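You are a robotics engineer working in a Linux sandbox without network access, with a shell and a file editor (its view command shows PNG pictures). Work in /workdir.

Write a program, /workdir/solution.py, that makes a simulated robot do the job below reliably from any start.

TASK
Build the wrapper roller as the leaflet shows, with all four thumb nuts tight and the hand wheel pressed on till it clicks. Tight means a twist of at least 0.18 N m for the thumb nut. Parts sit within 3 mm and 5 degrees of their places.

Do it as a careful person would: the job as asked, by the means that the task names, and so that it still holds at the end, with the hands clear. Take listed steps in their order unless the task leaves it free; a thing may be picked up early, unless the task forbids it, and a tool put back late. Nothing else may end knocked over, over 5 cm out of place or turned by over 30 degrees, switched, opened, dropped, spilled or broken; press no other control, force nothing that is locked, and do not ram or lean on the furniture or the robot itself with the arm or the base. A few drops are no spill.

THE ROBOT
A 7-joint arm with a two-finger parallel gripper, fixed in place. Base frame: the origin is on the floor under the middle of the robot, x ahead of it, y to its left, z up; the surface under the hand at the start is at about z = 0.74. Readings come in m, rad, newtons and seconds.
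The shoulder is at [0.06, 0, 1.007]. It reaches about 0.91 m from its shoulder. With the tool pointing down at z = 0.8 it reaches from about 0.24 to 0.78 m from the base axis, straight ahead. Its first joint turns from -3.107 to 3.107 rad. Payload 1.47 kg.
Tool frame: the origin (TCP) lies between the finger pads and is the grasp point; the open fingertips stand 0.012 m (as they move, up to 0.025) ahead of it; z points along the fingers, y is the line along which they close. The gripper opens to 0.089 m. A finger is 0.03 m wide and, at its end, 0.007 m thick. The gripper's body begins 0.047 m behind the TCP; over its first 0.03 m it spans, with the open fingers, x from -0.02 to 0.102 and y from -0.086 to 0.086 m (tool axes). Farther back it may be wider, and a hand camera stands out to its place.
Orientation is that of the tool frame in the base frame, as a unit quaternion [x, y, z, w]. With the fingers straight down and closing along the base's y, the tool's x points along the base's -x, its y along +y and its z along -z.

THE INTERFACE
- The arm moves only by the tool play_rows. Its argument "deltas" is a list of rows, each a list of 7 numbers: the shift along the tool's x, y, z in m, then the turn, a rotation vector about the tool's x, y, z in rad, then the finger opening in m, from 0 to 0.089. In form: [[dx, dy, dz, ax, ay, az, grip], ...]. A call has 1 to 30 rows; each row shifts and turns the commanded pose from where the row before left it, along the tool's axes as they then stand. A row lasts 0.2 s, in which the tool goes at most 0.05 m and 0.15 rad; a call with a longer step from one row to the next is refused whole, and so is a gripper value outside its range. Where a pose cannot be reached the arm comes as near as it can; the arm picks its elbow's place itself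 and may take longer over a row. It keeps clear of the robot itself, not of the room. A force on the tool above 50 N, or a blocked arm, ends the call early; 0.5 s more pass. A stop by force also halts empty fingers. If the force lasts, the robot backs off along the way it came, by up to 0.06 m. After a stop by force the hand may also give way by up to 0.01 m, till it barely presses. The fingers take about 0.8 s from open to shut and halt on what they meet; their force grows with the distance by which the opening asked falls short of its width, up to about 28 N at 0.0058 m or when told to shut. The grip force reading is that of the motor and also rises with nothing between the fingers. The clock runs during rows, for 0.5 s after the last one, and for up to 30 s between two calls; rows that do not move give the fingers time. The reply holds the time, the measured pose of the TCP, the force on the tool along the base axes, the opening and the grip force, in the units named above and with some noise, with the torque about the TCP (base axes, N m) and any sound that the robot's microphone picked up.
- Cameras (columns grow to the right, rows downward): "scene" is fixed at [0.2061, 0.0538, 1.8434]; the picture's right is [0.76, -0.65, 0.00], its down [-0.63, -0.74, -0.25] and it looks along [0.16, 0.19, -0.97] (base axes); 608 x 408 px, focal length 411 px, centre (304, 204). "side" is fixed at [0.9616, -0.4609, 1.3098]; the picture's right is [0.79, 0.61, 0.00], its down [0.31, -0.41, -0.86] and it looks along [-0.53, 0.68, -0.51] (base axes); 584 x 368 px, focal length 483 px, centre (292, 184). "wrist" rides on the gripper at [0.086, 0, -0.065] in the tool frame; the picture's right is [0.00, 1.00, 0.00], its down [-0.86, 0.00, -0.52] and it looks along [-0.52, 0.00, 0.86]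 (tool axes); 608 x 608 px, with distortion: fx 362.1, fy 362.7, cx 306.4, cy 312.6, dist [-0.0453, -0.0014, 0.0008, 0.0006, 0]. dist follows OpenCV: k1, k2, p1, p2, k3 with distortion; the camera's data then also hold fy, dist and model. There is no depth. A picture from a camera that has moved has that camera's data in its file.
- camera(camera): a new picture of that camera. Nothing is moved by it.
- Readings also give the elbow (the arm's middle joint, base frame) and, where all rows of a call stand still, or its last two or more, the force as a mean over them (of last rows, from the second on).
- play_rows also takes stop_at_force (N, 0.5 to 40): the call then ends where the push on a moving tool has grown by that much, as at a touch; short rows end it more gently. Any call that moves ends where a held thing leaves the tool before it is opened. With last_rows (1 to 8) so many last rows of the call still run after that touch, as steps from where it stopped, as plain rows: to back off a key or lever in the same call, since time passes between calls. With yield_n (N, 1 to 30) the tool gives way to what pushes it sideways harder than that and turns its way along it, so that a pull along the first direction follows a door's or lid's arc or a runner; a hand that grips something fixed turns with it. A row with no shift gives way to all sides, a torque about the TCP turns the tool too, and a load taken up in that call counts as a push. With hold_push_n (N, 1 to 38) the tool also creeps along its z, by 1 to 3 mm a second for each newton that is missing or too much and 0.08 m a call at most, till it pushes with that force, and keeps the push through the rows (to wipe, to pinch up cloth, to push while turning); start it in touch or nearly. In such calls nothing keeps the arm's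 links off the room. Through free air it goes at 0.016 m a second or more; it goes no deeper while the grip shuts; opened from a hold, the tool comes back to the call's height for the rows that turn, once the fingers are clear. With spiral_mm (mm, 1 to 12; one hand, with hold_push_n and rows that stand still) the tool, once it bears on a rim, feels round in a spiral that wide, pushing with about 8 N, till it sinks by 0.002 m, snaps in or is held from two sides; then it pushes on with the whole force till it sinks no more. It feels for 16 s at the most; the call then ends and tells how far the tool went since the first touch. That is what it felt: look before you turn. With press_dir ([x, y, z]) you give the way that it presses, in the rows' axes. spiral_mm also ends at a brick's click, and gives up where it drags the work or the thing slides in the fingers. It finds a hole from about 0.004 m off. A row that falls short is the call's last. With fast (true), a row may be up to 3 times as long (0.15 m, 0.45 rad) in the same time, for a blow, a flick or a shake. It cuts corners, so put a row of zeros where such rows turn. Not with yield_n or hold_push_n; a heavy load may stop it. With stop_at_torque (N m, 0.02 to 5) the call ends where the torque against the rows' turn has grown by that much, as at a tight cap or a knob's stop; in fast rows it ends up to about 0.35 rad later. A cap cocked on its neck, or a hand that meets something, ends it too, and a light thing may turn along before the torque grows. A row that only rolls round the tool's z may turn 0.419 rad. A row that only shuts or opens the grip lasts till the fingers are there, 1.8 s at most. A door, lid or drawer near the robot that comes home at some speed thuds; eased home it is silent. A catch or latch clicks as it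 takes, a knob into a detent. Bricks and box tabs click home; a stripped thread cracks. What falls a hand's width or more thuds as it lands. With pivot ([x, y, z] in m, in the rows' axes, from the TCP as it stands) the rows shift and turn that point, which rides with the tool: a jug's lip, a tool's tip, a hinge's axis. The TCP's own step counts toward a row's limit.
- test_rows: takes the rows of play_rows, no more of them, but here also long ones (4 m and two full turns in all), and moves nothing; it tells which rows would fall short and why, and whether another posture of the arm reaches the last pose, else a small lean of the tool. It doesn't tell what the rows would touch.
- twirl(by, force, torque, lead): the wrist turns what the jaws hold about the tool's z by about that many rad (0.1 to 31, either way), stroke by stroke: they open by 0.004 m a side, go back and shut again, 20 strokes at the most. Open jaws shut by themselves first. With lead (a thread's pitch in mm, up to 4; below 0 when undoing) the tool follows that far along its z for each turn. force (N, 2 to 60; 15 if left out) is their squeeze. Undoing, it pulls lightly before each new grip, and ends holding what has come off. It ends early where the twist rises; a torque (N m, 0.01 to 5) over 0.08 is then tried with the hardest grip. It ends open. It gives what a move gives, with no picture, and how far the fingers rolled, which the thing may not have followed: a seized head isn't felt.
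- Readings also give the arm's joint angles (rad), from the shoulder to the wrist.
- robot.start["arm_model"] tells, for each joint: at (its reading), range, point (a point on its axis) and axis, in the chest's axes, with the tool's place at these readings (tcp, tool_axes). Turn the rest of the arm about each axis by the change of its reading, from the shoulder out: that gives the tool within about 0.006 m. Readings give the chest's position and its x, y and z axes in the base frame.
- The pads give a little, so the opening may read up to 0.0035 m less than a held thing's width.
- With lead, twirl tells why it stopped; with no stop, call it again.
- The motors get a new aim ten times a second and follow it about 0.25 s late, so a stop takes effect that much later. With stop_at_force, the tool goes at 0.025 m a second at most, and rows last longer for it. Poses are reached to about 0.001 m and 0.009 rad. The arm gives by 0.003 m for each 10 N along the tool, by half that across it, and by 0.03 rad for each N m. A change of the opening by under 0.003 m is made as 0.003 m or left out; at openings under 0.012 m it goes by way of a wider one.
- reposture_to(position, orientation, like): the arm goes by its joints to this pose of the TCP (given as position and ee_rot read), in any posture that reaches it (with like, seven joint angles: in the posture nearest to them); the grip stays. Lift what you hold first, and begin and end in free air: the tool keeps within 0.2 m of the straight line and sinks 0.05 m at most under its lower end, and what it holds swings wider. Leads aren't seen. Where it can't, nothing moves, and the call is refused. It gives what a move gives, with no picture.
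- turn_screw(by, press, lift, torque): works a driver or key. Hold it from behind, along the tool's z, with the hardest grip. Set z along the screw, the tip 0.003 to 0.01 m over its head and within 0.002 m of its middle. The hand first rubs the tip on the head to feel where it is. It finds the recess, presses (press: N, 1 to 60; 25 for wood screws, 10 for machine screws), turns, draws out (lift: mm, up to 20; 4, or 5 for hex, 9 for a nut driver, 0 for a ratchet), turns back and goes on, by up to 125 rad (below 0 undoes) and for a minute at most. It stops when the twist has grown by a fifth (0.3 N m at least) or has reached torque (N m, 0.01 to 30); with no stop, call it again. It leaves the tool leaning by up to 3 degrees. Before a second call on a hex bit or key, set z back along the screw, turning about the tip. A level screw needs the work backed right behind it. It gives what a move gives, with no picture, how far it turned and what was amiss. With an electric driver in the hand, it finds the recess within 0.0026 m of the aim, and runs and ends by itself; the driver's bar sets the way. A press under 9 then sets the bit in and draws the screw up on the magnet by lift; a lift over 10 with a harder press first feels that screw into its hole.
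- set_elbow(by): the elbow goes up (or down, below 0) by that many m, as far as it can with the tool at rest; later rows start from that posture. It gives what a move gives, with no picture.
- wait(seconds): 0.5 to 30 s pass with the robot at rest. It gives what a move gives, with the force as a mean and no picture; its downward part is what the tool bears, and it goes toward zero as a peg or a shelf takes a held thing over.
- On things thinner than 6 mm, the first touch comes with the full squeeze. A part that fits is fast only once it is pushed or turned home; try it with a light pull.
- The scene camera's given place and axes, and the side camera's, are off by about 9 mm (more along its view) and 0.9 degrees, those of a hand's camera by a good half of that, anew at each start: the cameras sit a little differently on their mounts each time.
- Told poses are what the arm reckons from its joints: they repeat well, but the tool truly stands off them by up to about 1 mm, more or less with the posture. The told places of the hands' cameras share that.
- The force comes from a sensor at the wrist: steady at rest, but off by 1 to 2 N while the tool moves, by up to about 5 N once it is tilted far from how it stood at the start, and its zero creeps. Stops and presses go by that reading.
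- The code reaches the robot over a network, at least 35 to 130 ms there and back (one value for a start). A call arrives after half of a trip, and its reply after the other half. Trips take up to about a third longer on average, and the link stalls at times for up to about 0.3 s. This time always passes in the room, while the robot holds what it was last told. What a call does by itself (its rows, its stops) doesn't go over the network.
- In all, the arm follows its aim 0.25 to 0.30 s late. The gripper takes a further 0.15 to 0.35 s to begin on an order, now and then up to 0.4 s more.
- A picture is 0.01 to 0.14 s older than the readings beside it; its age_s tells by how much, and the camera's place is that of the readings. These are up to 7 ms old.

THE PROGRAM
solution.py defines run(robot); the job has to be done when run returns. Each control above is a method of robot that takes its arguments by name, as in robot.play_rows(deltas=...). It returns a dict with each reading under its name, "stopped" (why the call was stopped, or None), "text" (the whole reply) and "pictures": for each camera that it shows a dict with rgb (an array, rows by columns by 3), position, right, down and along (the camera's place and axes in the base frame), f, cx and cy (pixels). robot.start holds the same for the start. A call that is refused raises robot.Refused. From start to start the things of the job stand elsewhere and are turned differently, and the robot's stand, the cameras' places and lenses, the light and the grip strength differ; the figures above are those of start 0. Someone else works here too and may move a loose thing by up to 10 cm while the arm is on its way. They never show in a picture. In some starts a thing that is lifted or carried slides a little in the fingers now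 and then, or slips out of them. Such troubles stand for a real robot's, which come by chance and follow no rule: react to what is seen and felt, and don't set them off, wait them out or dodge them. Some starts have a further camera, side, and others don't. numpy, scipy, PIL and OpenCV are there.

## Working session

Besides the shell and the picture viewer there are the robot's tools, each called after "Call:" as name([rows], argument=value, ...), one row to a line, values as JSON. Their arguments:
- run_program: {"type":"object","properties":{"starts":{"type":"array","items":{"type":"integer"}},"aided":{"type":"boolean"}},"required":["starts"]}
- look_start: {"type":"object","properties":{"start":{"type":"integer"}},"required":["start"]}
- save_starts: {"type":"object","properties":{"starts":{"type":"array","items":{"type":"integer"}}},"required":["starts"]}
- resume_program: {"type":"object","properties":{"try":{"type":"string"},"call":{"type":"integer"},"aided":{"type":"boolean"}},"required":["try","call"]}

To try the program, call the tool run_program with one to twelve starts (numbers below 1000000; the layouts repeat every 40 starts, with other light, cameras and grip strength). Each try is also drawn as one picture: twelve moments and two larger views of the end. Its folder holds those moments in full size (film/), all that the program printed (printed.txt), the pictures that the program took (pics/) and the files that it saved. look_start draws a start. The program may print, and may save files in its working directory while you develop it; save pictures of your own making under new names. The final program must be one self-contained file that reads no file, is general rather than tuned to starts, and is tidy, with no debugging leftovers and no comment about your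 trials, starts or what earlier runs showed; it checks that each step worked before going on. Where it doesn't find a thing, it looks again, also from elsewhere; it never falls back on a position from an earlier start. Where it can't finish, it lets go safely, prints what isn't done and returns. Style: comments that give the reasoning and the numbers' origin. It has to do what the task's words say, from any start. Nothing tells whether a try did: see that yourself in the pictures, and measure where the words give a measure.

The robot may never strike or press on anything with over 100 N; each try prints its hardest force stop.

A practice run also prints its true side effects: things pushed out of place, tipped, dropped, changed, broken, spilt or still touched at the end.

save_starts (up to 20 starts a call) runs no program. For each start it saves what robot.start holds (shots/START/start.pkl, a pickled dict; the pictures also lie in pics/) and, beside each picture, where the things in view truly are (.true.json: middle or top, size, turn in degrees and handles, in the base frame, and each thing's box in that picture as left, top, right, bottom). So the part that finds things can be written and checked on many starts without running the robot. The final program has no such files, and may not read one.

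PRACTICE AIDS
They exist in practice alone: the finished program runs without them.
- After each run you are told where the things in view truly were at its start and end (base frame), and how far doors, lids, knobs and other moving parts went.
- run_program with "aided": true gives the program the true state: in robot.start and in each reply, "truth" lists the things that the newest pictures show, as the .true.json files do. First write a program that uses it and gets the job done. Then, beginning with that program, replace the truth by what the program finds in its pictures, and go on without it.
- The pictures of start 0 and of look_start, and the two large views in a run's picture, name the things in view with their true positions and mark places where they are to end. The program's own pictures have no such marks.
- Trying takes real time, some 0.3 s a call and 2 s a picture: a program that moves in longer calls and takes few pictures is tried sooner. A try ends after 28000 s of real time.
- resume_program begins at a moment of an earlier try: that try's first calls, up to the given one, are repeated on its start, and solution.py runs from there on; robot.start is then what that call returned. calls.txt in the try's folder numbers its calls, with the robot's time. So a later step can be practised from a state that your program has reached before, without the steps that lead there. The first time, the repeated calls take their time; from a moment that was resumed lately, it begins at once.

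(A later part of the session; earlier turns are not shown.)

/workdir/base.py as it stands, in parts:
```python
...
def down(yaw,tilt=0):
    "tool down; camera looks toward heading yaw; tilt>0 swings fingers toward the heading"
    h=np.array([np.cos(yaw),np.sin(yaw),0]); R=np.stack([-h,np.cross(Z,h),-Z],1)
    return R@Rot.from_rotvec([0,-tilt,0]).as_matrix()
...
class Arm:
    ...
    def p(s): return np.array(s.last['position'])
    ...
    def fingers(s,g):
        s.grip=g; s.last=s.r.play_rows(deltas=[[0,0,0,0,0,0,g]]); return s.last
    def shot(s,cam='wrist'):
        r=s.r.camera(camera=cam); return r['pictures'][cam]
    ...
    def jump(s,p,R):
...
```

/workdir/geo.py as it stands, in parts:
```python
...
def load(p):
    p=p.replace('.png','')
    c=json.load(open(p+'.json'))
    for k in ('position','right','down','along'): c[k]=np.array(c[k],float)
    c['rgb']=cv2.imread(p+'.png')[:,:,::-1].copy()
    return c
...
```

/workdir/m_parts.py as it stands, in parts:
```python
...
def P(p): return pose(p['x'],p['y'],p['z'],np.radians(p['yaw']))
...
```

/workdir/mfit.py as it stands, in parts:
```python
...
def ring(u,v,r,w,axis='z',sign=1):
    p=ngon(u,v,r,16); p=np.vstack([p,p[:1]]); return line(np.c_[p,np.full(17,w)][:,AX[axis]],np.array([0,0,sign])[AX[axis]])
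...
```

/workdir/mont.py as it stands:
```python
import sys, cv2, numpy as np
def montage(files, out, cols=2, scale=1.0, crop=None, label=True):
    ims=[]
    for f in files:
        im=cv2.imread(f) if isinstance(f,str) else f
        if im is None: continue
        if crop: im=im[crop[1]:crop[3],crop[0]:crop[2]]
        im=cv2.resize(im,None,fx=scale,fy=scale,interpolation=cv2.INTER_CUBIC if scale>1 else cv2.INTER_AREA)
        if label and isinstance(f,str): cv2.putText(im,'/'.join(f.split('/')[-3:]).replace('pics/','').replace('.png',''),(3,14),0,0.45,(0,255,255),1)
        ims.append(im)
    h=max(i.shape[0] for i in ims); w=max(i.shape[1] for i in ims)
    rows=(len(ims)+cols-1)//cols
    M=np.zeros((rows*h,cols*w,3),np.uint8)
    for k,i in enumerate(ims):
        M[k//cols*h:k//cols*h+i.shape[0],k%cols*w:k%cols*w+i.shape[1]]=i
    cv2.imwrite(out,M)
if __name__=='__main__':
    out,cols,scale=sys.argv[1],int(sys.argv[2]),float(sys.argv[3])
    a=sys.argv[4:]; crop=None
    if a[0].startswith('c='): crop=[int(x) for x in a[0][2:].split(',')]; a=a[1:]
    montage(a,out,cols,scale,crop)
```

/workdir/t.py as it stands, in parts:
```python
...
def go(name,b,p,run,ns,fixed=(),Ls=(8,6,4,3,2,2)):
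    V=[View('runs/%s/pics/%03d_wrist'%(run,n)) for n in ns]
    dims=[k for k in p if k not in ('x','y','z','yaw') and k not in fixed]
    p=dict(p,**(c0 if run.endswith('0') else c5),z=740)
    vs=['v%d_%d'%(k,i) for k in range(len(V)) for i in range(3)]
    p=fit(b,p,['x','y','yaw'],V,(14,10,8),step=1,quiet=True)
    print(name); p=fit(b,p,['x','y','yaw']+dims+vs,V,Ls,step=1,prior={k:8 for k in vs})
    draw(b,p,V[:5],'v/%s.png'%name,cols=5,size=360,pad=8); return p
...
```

View /workdir/v/a.png

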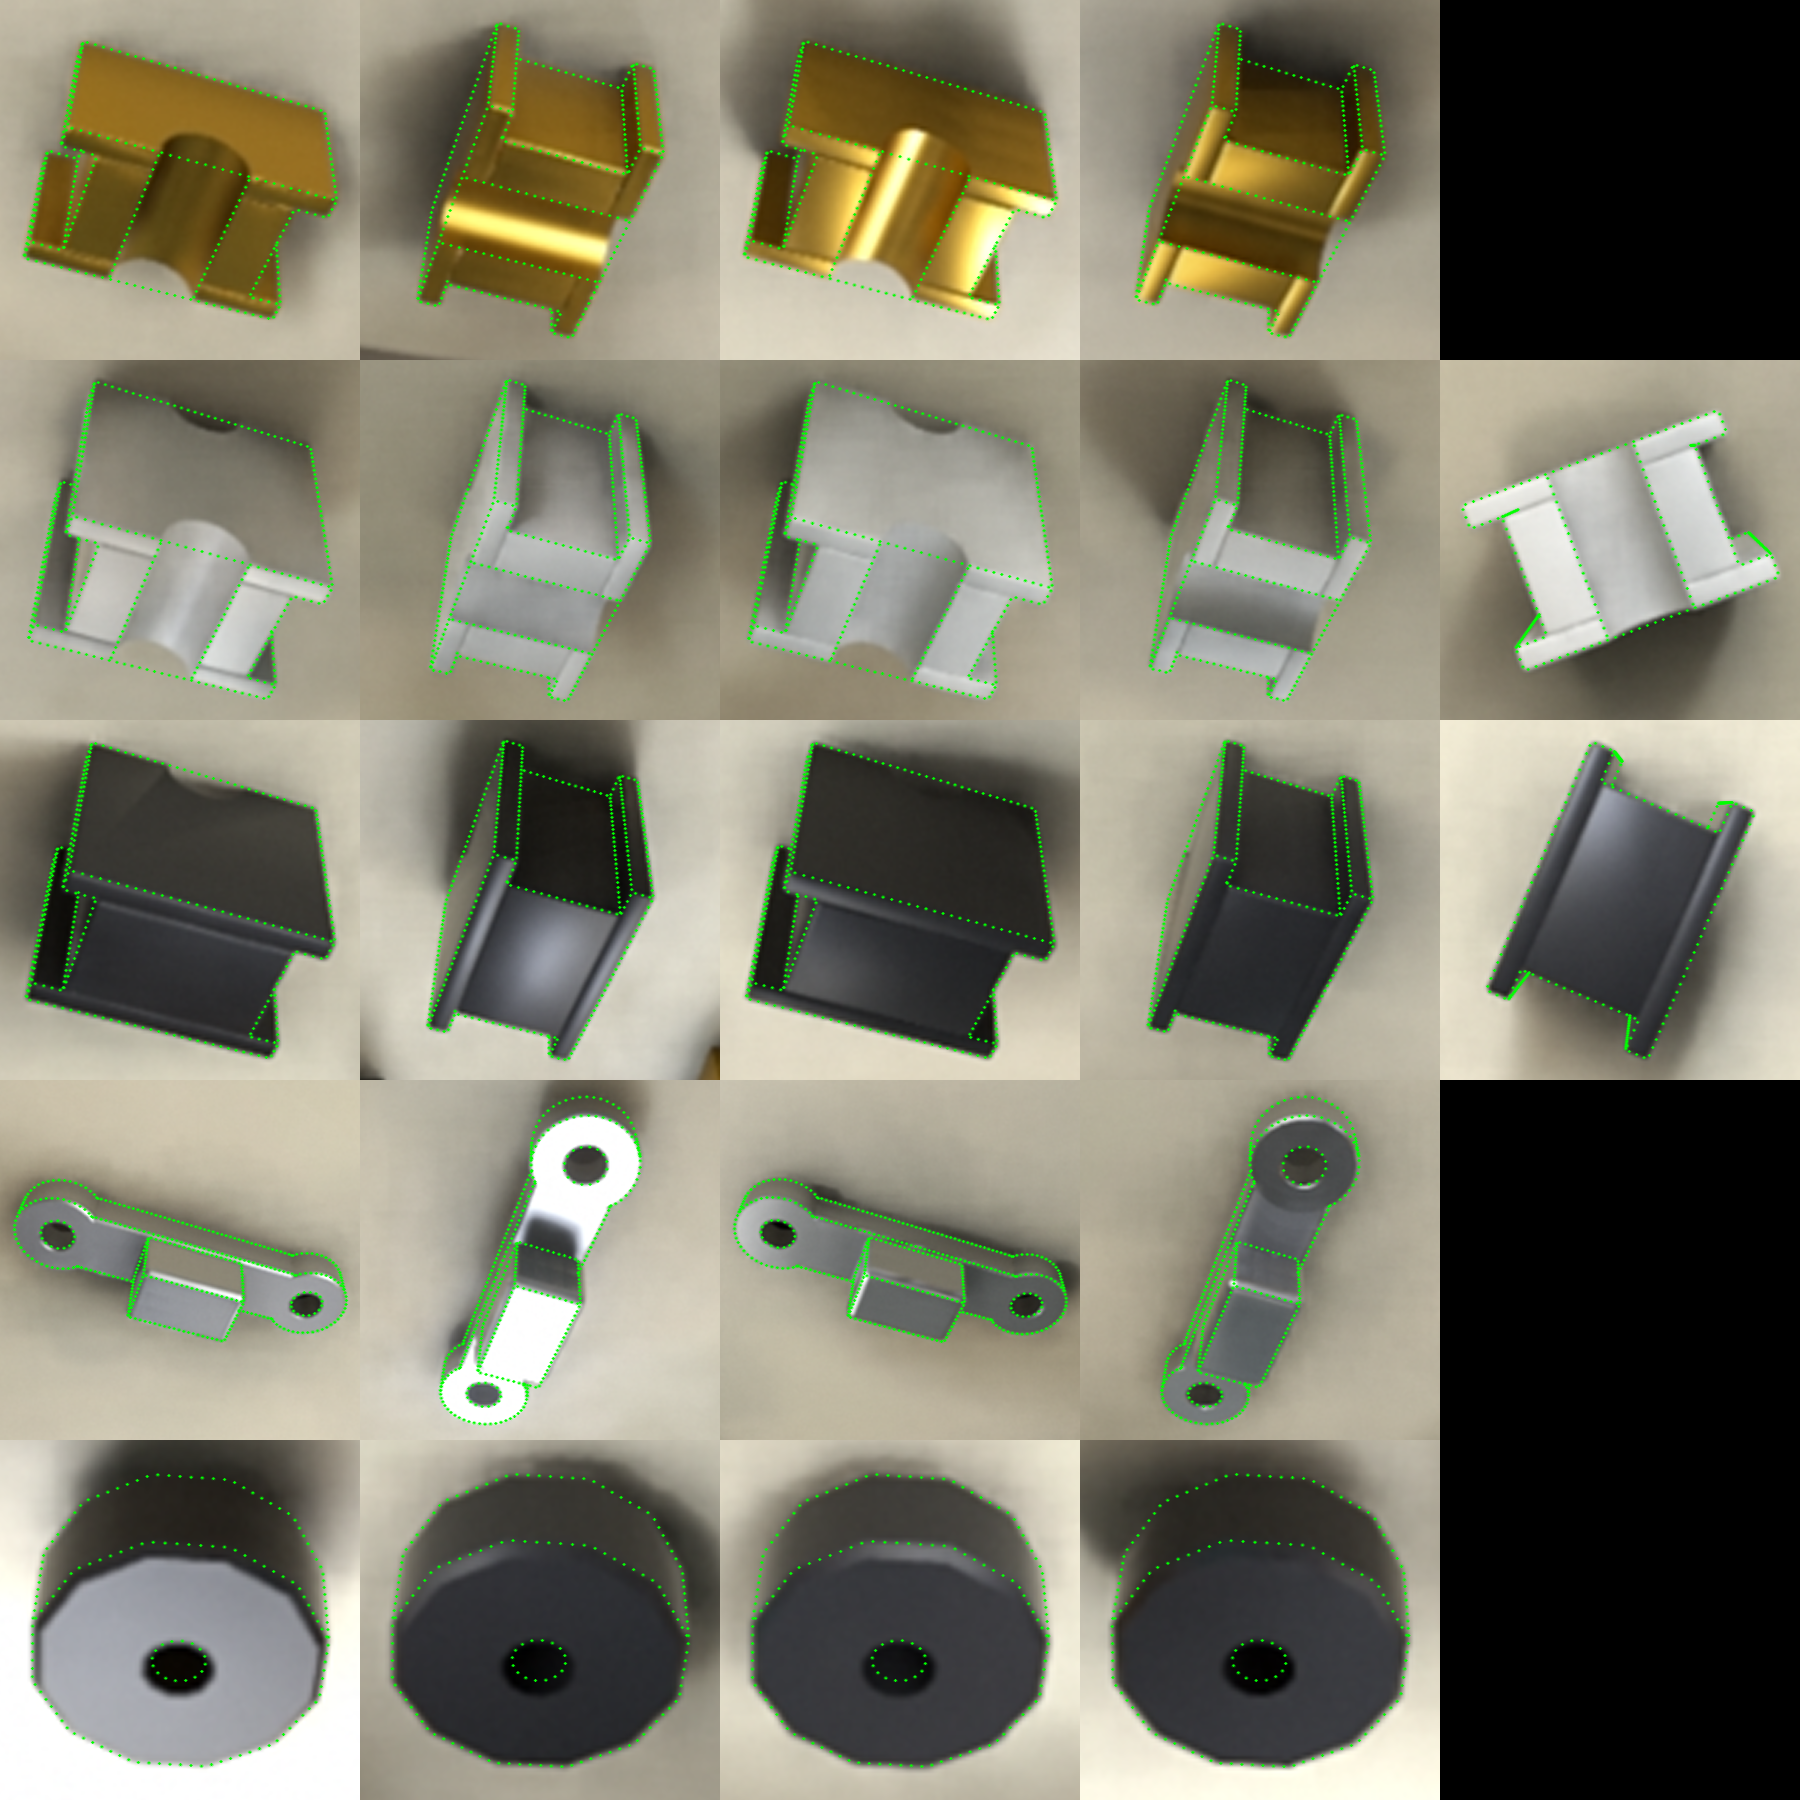

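```bash
cd /workdir; cat > t2.py <<'E'
from t import *
def nut2(p):
    return [cyl(0,0,p['r'],p['n']+p['c'],p['h']-p['c'],n=12),cyl(0,0,p['r'],p['h']-p['c'],p['h'],r2=p['r']-p['c'],n=12),cyl(0,0,p['r']-p['c'],p['n'],p['n']+p['c'],r2=p['r'],n=12),cyl(0,0,p['nr'],0,p['n']),ring(0,0,p['hr'],p['h'])],P(p)
R5='004_start5'
go('guard',guard,dict(x=409+.875*7,y=72+.485*7,yaw=-151,x0=9,x1=22,w=23,h=99,gy=14,r=8,sh=24,hr=4),R,(135,139,144,148,153,11,14,21,36),Ls=(10,8,6,4,3,2,2))
go('table',table,dict(x=574,y=-526,yaw=87,l=66,y0=-26,y1=26,z0=58,z1=61,t=2.5,h=74,px=45,r=10,sh=24,lr=7,fl=35,f0=-12,f1=12,fh=4),R5,(92,97,102,68,87,72,77,63),Ls=(10,8,6,4,3,2,2))
go('table0',table,dict(x=761,y=16,yaw=-168,l=66,y0=-26,y1=26,z0=58,z1=61,t=2.5,h=74,px=45,r=10,sh=24,lr=7,fl=35,f0=-12,f1=12,fh=4),R,(157,162,166,28,4),Ls=(10,8,6,4,3,2,2))
go('wheel',wheel,dict(x=478,y=-526,yaw=-71,zc=33,r=27,t=9,hr=5,hy=0,hz=18,h1=4,h2=6,hl=34,b0=-25,b1=25,bw=35,bh=18),R5,(44,53,63,72,87,49,58,68,77,82),Ls=(12,10,8,6,4,3,2,2))
go('nut',nut2,dict(x=363,y=-404,yaw=-69,r=13.5,n=5,h=18,nr=7,hr=3,c=1.2),R5,(106,))
montage(['v/%s.png'%n for n in 'guard table table0 wheel nut'.split()],'v/a.png',1,label=False)
go('drive',roller,dict(x=349-.515*8,y=414+.857*8,yaw=-59,zc=21,r=14,l=72,sr=4,g0=-104,g1=-97,gr=15,e=121),R,(193,202,211,219,228,198,215,224),Ls=(10,8,6,4,3,2,2))
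go('upper',roller,dict(x=394+.515*3,y=454-.857*3,yaw=-59,zc=21,r=14,l=72,sr=4,g0=-104,g1=-97,gr=15,e=99),R,(193,202,211,219,228,198,215,224),Ls=(10,8,6,4,3,2,2))
montage(['v/%s.png'%n for n in 'drive upper'.split()],'v/b.png',1,label=False)
E
python3 t2.py
```

```text
guard
rms 0.31 inl 0.86 x=414.74(0.13) y=75.45(0.13) yaw=-151.29(0.06) x0=9.32(0.06) x1=20.27(0.06) w=22.78(0.03) h=97.99(0.12) gy=13.95(0.04) r=8.89(0.04) sh=22.97(0.16) hr=4.36(0.05)
table
rms 0.30 inl 0.84 x=573.16(0.17) y=-525.23(0.16) yaw=86.63(0.03) l=65.72(0.07) y0=-25.26(0.08) y1=25.66(0.06) z0=57.67(0.08) z1=57.76(0.07) t=2.73(0.04) h=72.83(0.07) px=44.91(0.05) r=11.82(0.04) sh=23.80(0.08) lr=7.89(0.03) fl=35.54(0.14) f0=-15.30(0.14) f1=15.59(0.08) fh=4.71(0.09)
table0
rms 0.32 inl 0.76 x=760.21(0.21) y=17.45(0.23) yaw=-167.75(0.03) l=65.36(0.12) y0=-24.02(0.16) y1=26.46(0.18) z0=56.79(0.23) z1=56.82(0.22) t=2.21(0.05) h=73.04(0.21) px=44.90(0.13) r=11.11(0.14) sh=23.79(0.31) lr=7.36(0.20) fl=36.02(0.19) f0=-14.06(0.28) f1=22.44(0.20) fh=-1.62(0.46)
wheel
rms 0.42 inl 0.63 x=469.49(0.13) y=-533.63(0.14) yaw=-73.06(0.09) zc=29.64(0.15) r=30.70(0.09) t=8.07(0.05) hr=1.92(0.38) hy=6.63(0.13) hz=22.89(0.21) h1=3.77(0.17) h2=2.86(0.15) hl=33.06(0.31) b0=-27.85(0.08) b1=25.38(0.13) bw=29.83(0.07) bh=18.45(0.09)
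nut
rms 0.16 inl 0.97 x=362.27(0.37) y=-402.35(0.99) yaw=-70.48(2.42) r=13.33(0.14) n=5.68(0.23) h=17.67(0.19) nr=6.85(0.30) hr=3.19(0.29) c=0.99(0.17)
drive
rms 0.38 inl 0.68 x=343.87(0.15) y=420.02(0.15) yaw=-58.66(0.02) zc=19.04(0.22) r=14.26(0.03) l=72.50(0.10) sr=4.05(0.05) g0=-104.99(0.15) g1=-96.93(0.14) gr=14.88(0.07) e=120.00(0.20)
upper
rms 0.38 inl 0.69 x=394.60(0.13) y=450.98(0.14) yaw=-58.59(0.02) zc=19.42(0.23) r=13.81(0.03) l=73.32(0.10) sr=4.39(0.06) g0=-104.87(0.14) g1=-96.65(0.13) gr=14.66(0.07) e=97.97(0.17)
```

View /workdir/v/a.png

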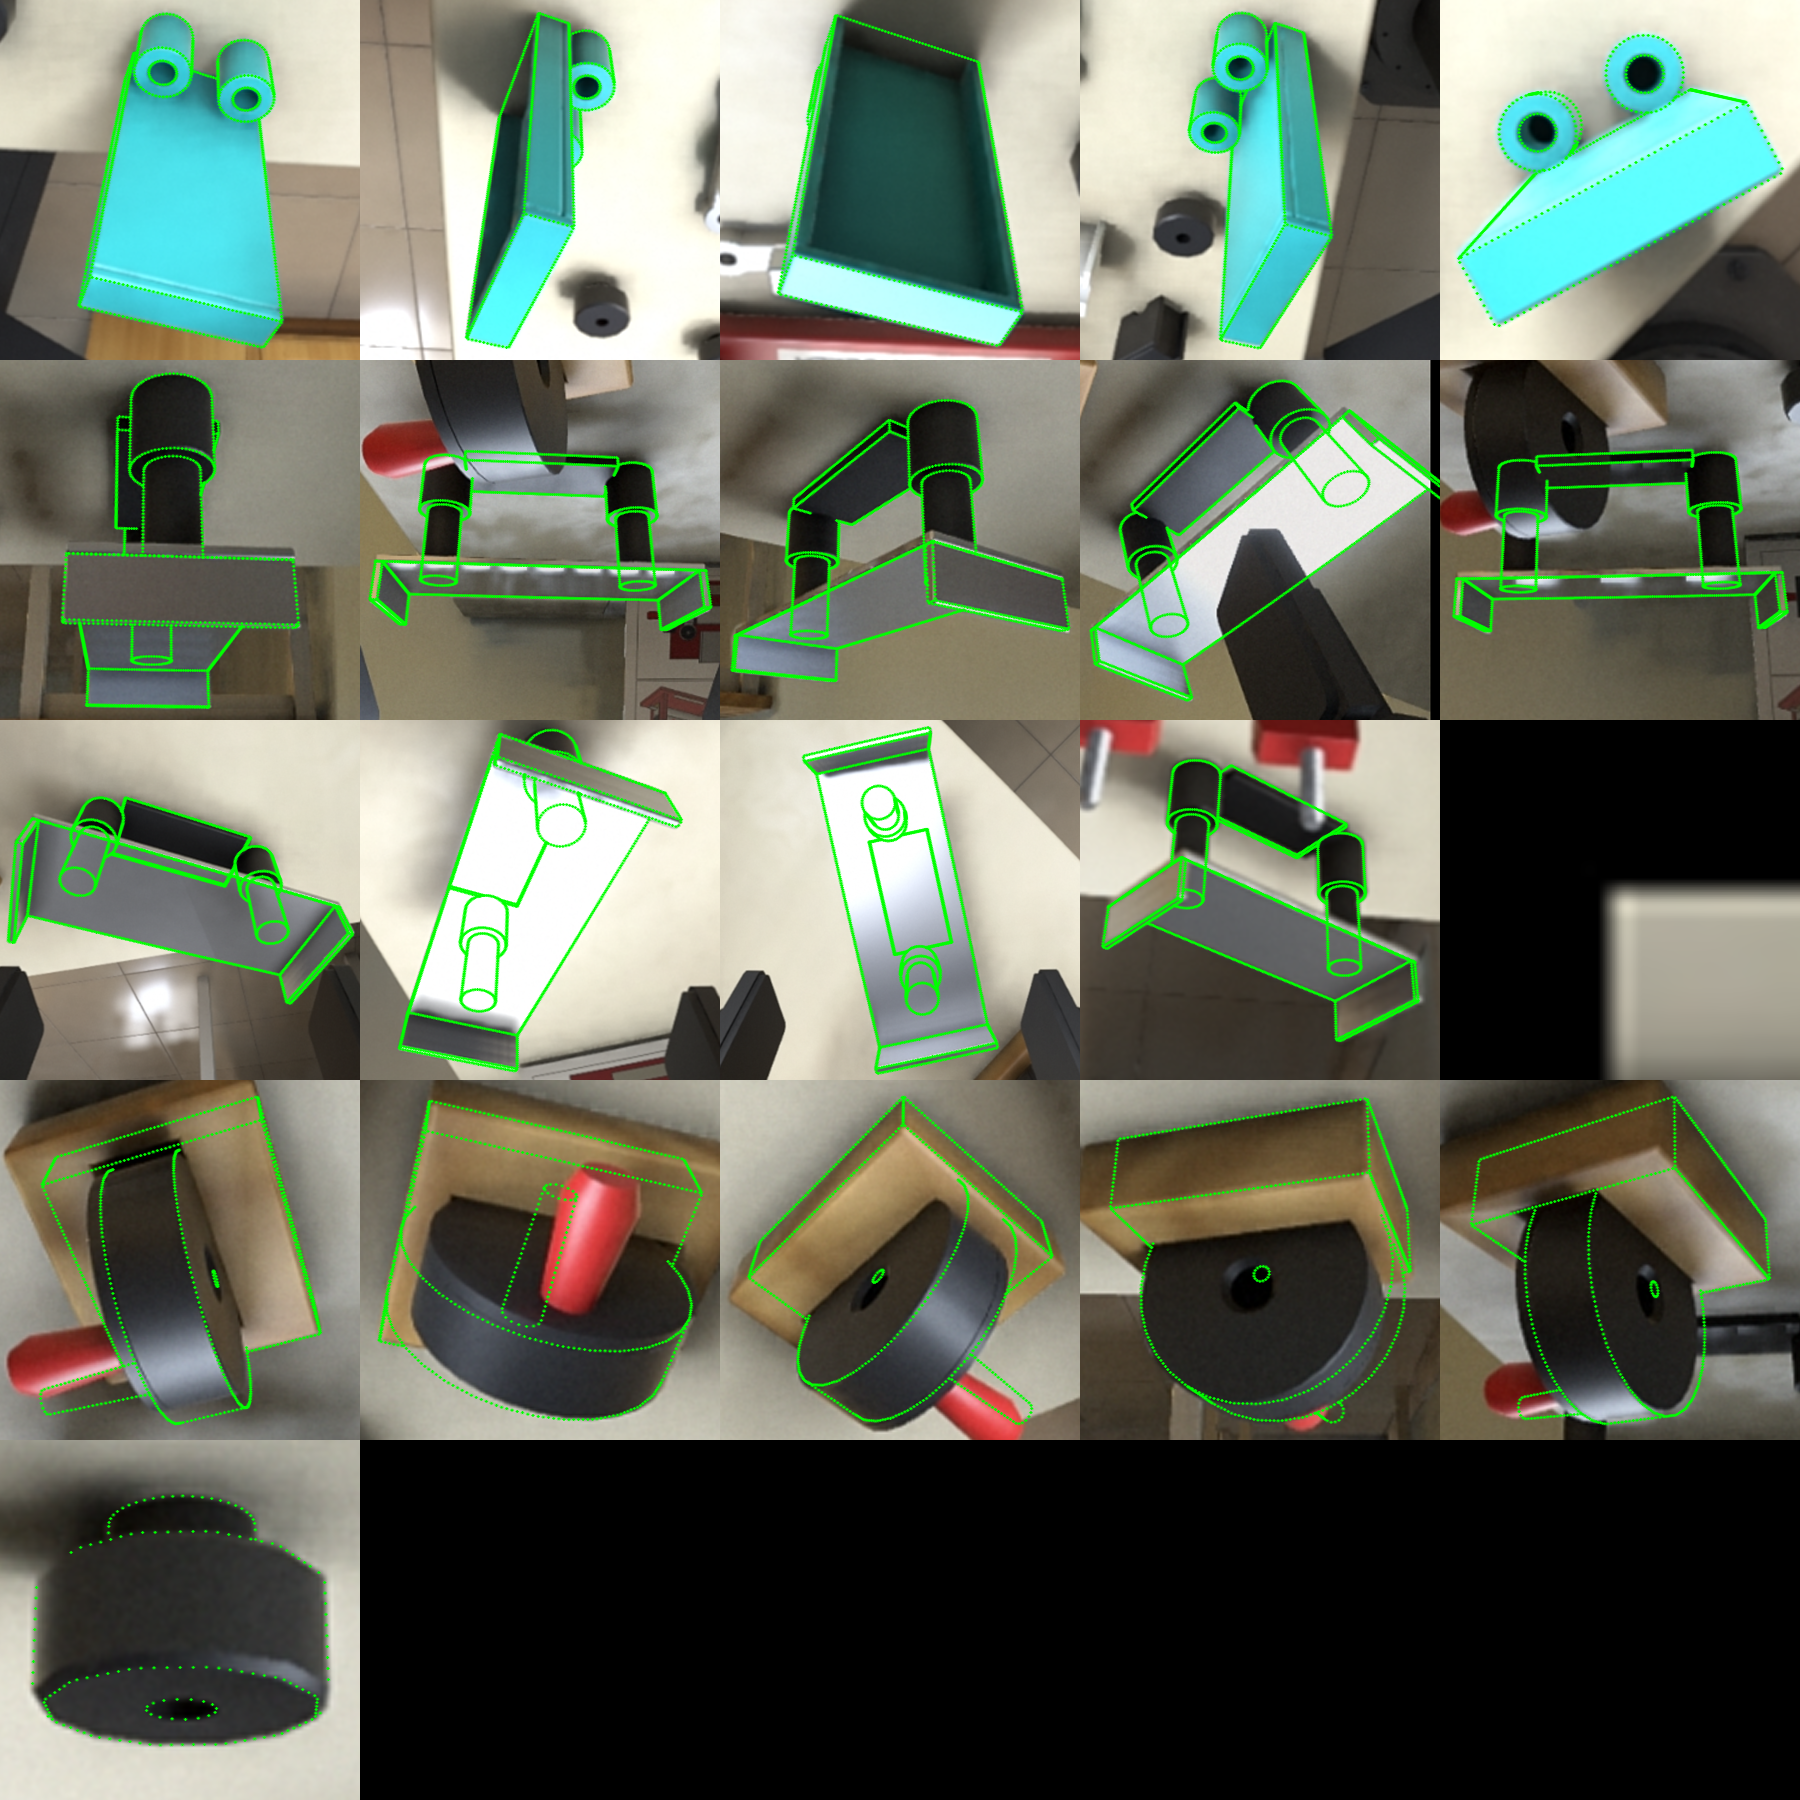

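View /workdir/v/b.png

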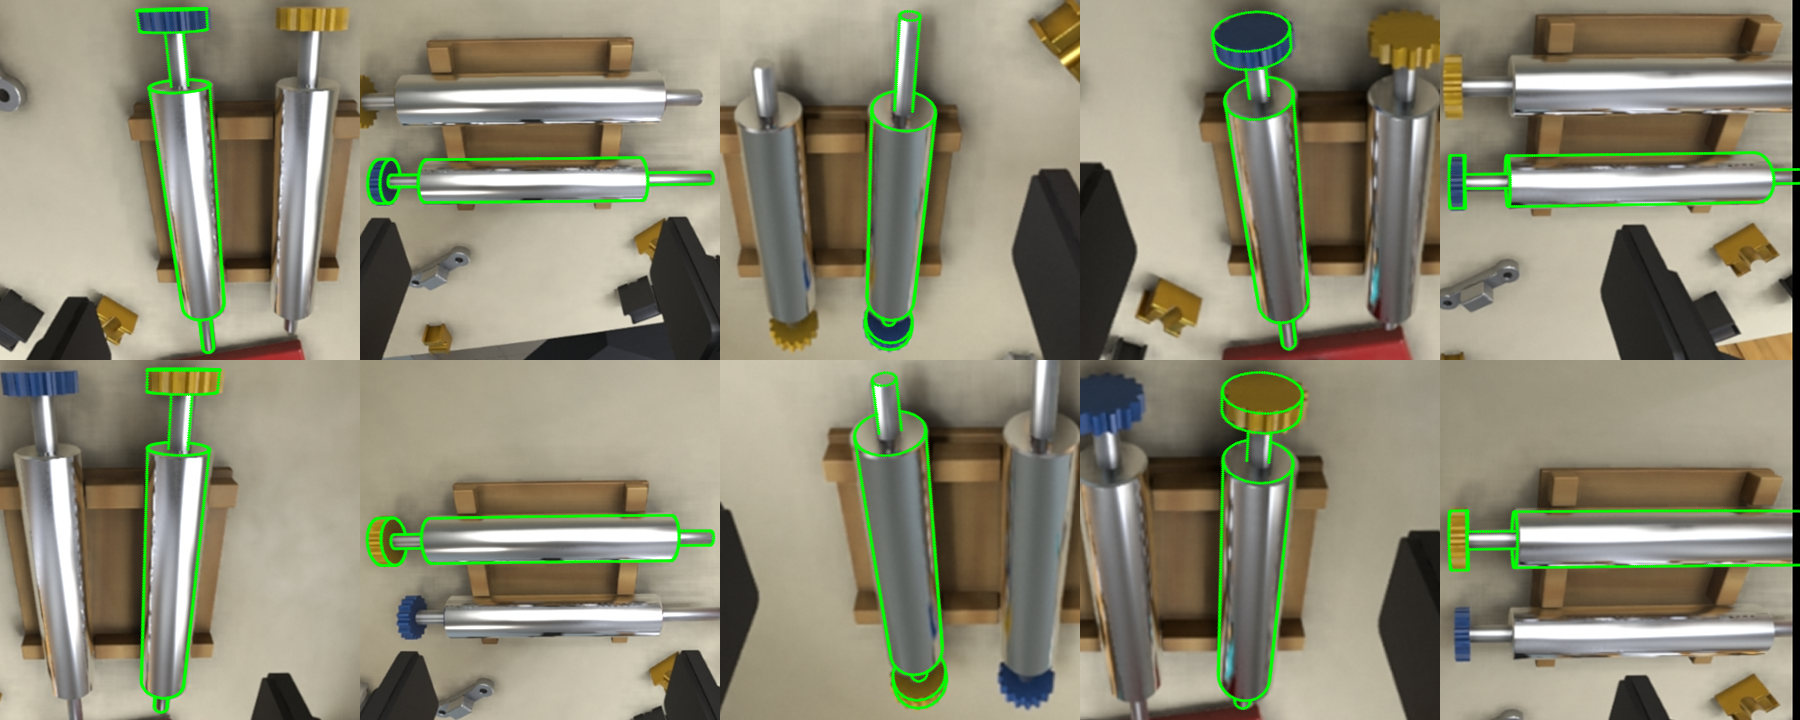

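```bash
cd /workdir; cat > t2.py <<'E'
from t import *
R5='004_start5'
go('wheel',wheel,dict(x=467,y=-534,yaw=-73,zc=31,r=27,t=9,hr=5,hy=0,hz=18,h1=4,h2=6,hl=36,b0=-26,b1=26,bw=34,bh=18),R5,(44,53,63,72,87,49,58,68,77,82),Ls=(8,6,4,3,2,2))
go('table',table,dict(x=574,y=-526,yaw=87,l=66,y0=-26,y1=26,z0=55,z1=58,t=3,h=74,px=45,r=12,sh=24,lr=8,fl=35,f0=-15,f1=15,fh=4),R5,(92,97,102,68,87,72,77,63),Ls=(3,2,2))
montage(['v/%s.png'%n for n in 'wheel table'.split()],'v/a.png',1,label=False)
E
python3 t2.py
python3 - <<'E'
import json,glob,numpy as np
import matplotlib
E
python3 - <<'E'
import json,glob,numpy as np,cv2
im=np.full((900,1500,3),255,np.uint8)
col={'brass':(0,180,220),'white':(200,200,200),'black':(0,0,0),'drive':(255,0,0),'upper':(0,255,255),'steel':(120,120,120),'feed':(255,0,255),'teal':(200,200,0),'thumb':(0,120,0),'red':(0,0,255)}
rs={}
for s in range(20):
    T=json.load(open(f'shots/{s}/pics/000_side.true.json'))['things']
    for t in T:
        x,y,z=t['centre']; cv2.circle(im,(int(750-y*900),int(850-x*900)),5,col[t['name'].split()[0]],-1)
        rs.setdefault(t['name'],[]).append((np.hypot(x-.06,y),np.degrees(np.arctan2(y,x-.06))))
    P=np.array([t['centre'][:2] for t in T[1:]]); D=np.linalg.norm(P[:,None]-P,axis=2)+np.eye(len(P)); D[6,7]=D[7,6]=1
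    print(s,round(D.min(),3),end='; ')
for k,v in rs.items(): print(k,np.min(v,0).round(3),np.max(v,0).round(3))
cv2.circle(im,(750,850),10,(0,0,0),2);cv2.circle(im,(750,850-54),int(.72*900),(0,0,0),1)
cv2.imwrite('v/b.png',cv2.resize(im,None,fx=.6,fy=.6,interpolation=cv2.INTER_AREA))
E
```

```text
wheel
rms 0.41 inl 0.64 x=465.59(0.12) y=-536.28(0.13) yaw=-73.17(0.06) zc=30.98(0.10) r=29.24(0.06) t=9.34(0.04) hr=7.11(0.18) hy=1.35(0.08) hz=19.53(0.13) h1=3.44(0.11) h2=5.33(0.11) hl=35.44(0.11) b0=-29.42(0.06) b1=24.10(0.12) bw=34.42(0.05) bh=18.25(0.08)
table
rms 0.31 inl 0.82 x=573.12(0.17) y=-525.34(0.16) yaw=86.67(0.03) l=65.68(0.07) y0=-25.34(0.09) y1=25.63(0.06) z0=54.80(0.07) z1=57.72(0.07) t=2.63(0.04) h=73.72(0.08) px=44.92(0.05) r=11.81(0.04) sh=23.80(0.08) lr=7.89(0.04) fl=35.62(0.13) f0=-15.44(0.14) f1=15.47(0.08) fh=4.63(0.08)
0 0.056; 1 0.065; 2 0.072; 3 0.054; 4 0.068; 5 0.055; 6 0.052; 7 0.056; 8 0.048; 9 0.062; 10 0.057; 11 0.065; 12 0.056; 13 0.065; 14 0.052; 15 0.054; 16 0.07; 17 0.068; 18 0.062; 19 0.069; red roller frame [  0.496 -28.256] [ 0.688 43.02 ]
brass bearing [  0.266 -46.193] [ 0.71  95.906]
white bearing [ 0.314 -6.424] [ 0.662 97.069]
black bearing [  0.28  -47.746] [ 0.758 93.047]
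drive roller [0.448 6.251] [ 0.692 73.648]
upper roller [0.509 6.283] [ 0.753 72.169]
steel yoke [  0.27  -35.879] [ 0.729 92.518]
feed table [  0.466 -45.661] [ 0.819 22.123]
teal gear guard [  0.356 -52.042] [ 0.775 41.54 ]
thumb nut [  0.291 -61.1  ] [ 0.735 75.583]Traceback (most recent call last):
  File "<stdin>", line 2, in <module>
ModuleNotFoundError: No module named 'matplotlib'
```

View /workdir/v/a.png

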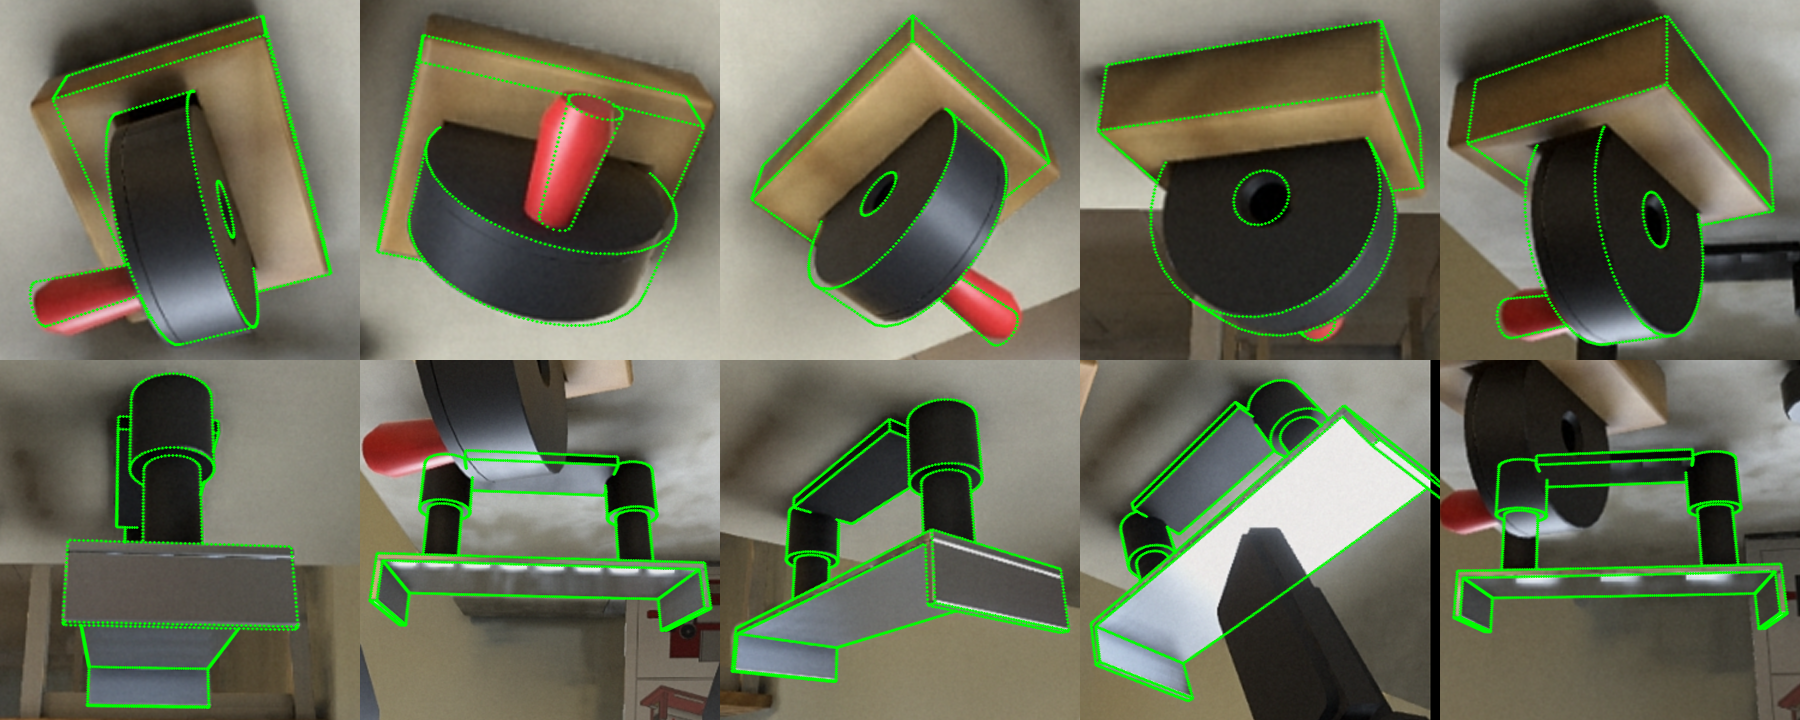

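View /workdir/v/b.png

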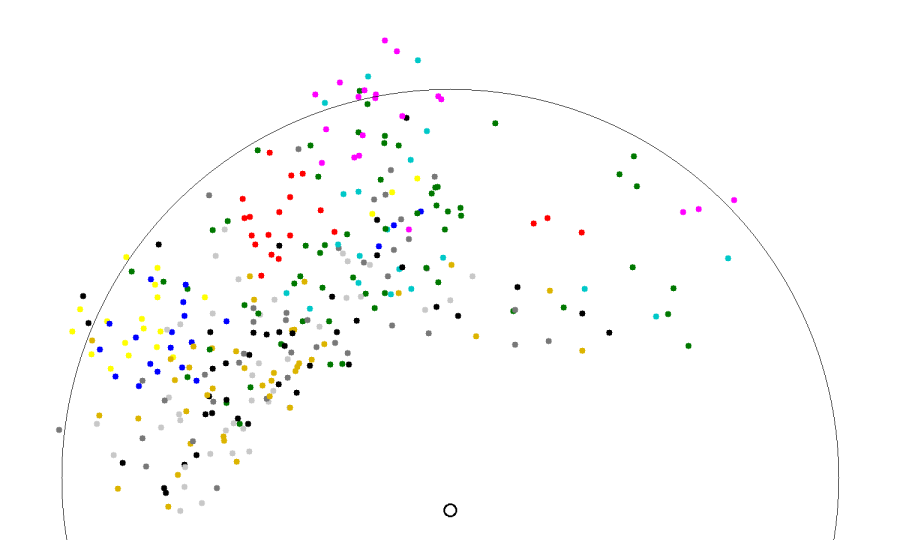

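```bash
cd /workdir; cat base.py > solution.py; cat >> solution.py <<'E'
def run(robot):
    a=Arm(robot)
    def say(t): 
        r=a.last; print(t,r['time'],r['position'],np.round(Rot.from_matrix(R.T@a.R).as_rotvec()*1e3,1),'F',r['wrist_force'],r['ft_torque'],r['opening'],r['grasp_force'],r['stopped'])
    R=down(np.radians(135))
    p=np.array([.62,.26,.95]); a.jump([.52,.36,.95],R); say('jump')
    p=np.array([.52,.36,.9])
    for i in range(4): a.go(p,R); say('go')
    for i in range(2): a.fingers(.089); say('zero')
    for d in (.0003,.0003,.0003,.001,-.001):
        a.last=robot.play_rows(deltas=[[d,0,0,0,0,0,.089]]); say('dx %g'%d)
    a.last=robot.wait(seconds=1); say('wait')
    for g in (.089,.07,.05,.03,.02,0): a.fingers(g); say('grip'); a.shot()
    a.go([.52,.36,.78],R); say('low')
    a.go([.52,.36,.755],R,step=.001,stop_at_force=3); say('touch'); print(a.last['text'])
    a.last=robot.wait(seconds=1); say('wait')
    a.go(a.p+[0,0,-.002]); say('press')
    a.go([.52,.36,.95],R)
    c=np.array([.5158,.2013,.74]); ex=np.array([.7071,-.7071,0]); ey=np.array([.7071,.7071,0])
    p=c+ex*.15+ey*.028; a.go(p+[0,0,.21],R); a.go(p+[0,0,.07],R); say('beside')
    a.go(p+[0,0,.07]-ex*.06,R,step=.003,stop_at_force=3); say('touch frame')
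    for i in range(6):
        a.go(a.p-ex*.002,R); say('push'); 
        a.last=robot.wait(seconds=.5); say('   wait')
    a.go(a.p+ex*.03); a.go([*a.p[:2],.95])
E
```

```text
(no output)
```

Call:
run_program(starts=[0])

```text
start 0: the program ran to its end; ended at 59 s after 47 calls; force stops 0; side effects: none; picture: runs/005_start0/film.png
truly, at the start (base frame, m): red roller frame middle [0.515, 0.214, 0.809], turned -45.0 degrees; brass bearing middle [0.09, 0.395, 0.749], turned 128.0 degrees; brass bearing middle [0.333, 0.293, 0.749], turned -104.0 degrees; white bearing middle [0.393, 0.192, 0.755], turned -147.0 degrees; white bearing middle [0.153, 0.535, 0.755], turned 20.0 degrees; black bearing middle [0.267, 0.259, 0.754], turned -114.0 degrees; black bearing middle [0.33, 0.209, 0.754], turned -1.0 degrees; drive roller middle [0.349, 0.414, 0.761], turned -59.0 degrees; upper roller middle [0.394, 0.454, 0.761], turned -59.0 degrees; steel yoke middle [0.201, 0.438, 0.75], turned -113.0 degrees; steel yoke middle [0.482, 0.104, 0.75], turned 50.0 degrees; feed table middle [0.761, 0.016, 0.777], turned -168.0 degrees; teal gear guard middle [0.409, 0.072, 0.79], turned -151.0 degrees; thumb nut middle [0.586, 0.034, 0.749], turned 35.0 degrees; thumb nut middle [0.374, 0.139, 0.749], turned -157.0 degrees; thumb nut middle [0.7, 0.169, 0.749], turned 179.0 degrees
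truly, at the end (base frame, m): red roller frame middle [0.514, 0.215, 0.809], turned -45.0 degrees; brass bearing middle [0.09, 0.395, 0.749], turned 128.0 degrees; brass bearing middle [0.333, 0.293, 0.749], turned -104.0 degrees; white bearing middle [0.393, 0.192, 0.755], turned -147.0 degrees; white bearing middle [0.153, 0.535, 0.755], turned 20.0 degrees; black bearing middle [0.267, 0.259, 0.754], turned -114.0 degrees; black bearing middle [0.33, 0.209, 0.754], turned -1.0 degrees; drive roller middle [0.349, 0.414, 0.761], turned -59.0 degrees; upper roller middle [0.394, 0.454, 0.761], turned -59.0 degrees; steel yoke middle [0.201, 0.438, 0.75], turned -113.0 degrees; steel yoke middle [0.482, 0.104, 0.75], turned 50.0 degrees; feed table middle [0.761, 0.016, 0.777], turned -168.0 degrees; teal gear guard middle [0.409, 0.072, 0.79], turned -151.0 degrees; thumb nut middle [0.586, 0.034, 0.749], turned 35.0 degrees; thumb nut middle [0.374, 0.139, 0.749], turned -157.0 degrees; thumb nut middle [0.7, 0.169, 0.749], turned 179.0 degrees
e: [-0.1, -0.2, 0.3]
ft_torque: [0.01, -0.01, 0.0]
opening: 0.0
grasp_force: 22.1
joint angles: [0.672, 0.649, -0.009, 1.744, 0.016, 0.749, 1.442]
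elbow: [0.2319, 0.1359, 1.2089]
joints allow a turn about the tool's z of: [2.094, -5.061]
chest position: [0.0002, 0.0, 1.007]
chest axes: [[1.0, 0.0, 0.0], [0.0, 1.0, 0.0], [0.0, 0.0, 1.0]]
stopped in row 19: the force on the tool changed by as much as was asked; the commanded pose now lies on the row's line, as far along as the tool got
wait 32.4 [0.5201, 0.3609, 0.7639] [ 0.3 -4.5  0.5] F [0.0, -0.2, 0.0] [0.02, -0.01, 0.0] 0.0 22.7 None
press 33.2 [0.5202, 0.361, 0.7638] [ 1.1 -2.6  3.1] F [-1.4, -1.2, 3.6] [-0.03, -0.02, -0.02] 0.0 22.2 None
beside 40.0 [0.642, 0.1156, 0.8108] [ 8.2 -1.2  5. ] F [-0.1, -0.1, 0.1] [0.0, -0.02, 0.0] 0.0 23.0 None
STOP stopped in row 15: the force on the tool changed by as much as was asked; the commanded pose now lies on the row's line, as far along as the tool got
touch frame 43.7 [0.6139, 0.1431, 0.8118] [-1.5 -3.7  5. ] F [0.6, -0.6, 0.1] [0.07, 0.02, 0.0] 0.0 23.0 stopped in row 15: the force on the tool changed by as much as was asked; the commanded pose now lies on the row's line, as far along as the tool got
push 44.6 [0.6145, 0.1431, 0.8112] [-1.8  0.8  0.5] F [4.4, -2.1, -0.5] [0.17, 0.26, -0.04] 0.0 22.4 None
   wait 45.7 [0.6144, 0.1432, 0.8112] [-4.5 -0.3  0.5] F [4.0, -2.1, -0.3] [0.15, 0.23, -0.02] 0.0 22.6 None
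push 46.5 [0.6143, 0.1436, 0.8114] [ 4.8 -4.1  3.1] F [6.3, -3.4, -1.1] [0.2, 0.39, -0.05] 0.0 22.8 None
   wait 47.6 [0.6142, 0.1436, 0.8114] [ 4.8 -4.1  3.1] F [6.7, -3.3, -1.6] [0.2, 0.39, -0.05] 0.0 22.9 None
push 48.5 [0.6139, 0.1432, 0.8121] [ 4.8 -4.1  3.1] F [6.9, -4.5, -0.5] [0.27, 0.44, -0.04] 0.0 23.0 None
   wait 49.8 [0.6139, 0.1433, 0.8121] [ 7.7 -7.5  0.5] F [7.3, -4.3, -0.8] [0.25, 0.46, -0.05] 0.0 22.3 None
push 50.6 [0.6136, 0.1425, 0.812] [-4.5 -0.3  3.1] F [10.1, -7.1, -1.5] [0.44, 0.59, -0.05] 0.0 22.6 None
   wait 51.7 [0.6135, 0.1426, 0.812] [-5.2 -2.2  3.1] F [9.8, -7.4, -1.2] [0.46, 0.58, -0.05] 0.0 22.9 None
push 52.5 [0.6134, 0.1426, 0.812] [-7.8 -3.2  5. ] F [12.1, -7.6, -1.9] [0.49, 0.69, -0.07] 0.0 22.6 None
   wait 53.7 [0.6133, 0.1426, 0.8119] [-7.8 -3.2  5. ] F [11.9, -7.8, -1.7] [0.52, 0.67, -0.07] 0.0 22.4 None
push 54.5 [0.6129, 0.1436, 0.8132] [0.8 1.8 0.5] F [13.5, -8.4, -0.8] [0.53, 0.83, -0.09] 0.0 22.8 None
   wait 55.8 [0.6128, 0.1436, 0.8132] [0.8 1.8 0.5] F [13.9, -8.2, -1.0] [0.51, 0.86, -0.09] 0.0 23.2 None
```

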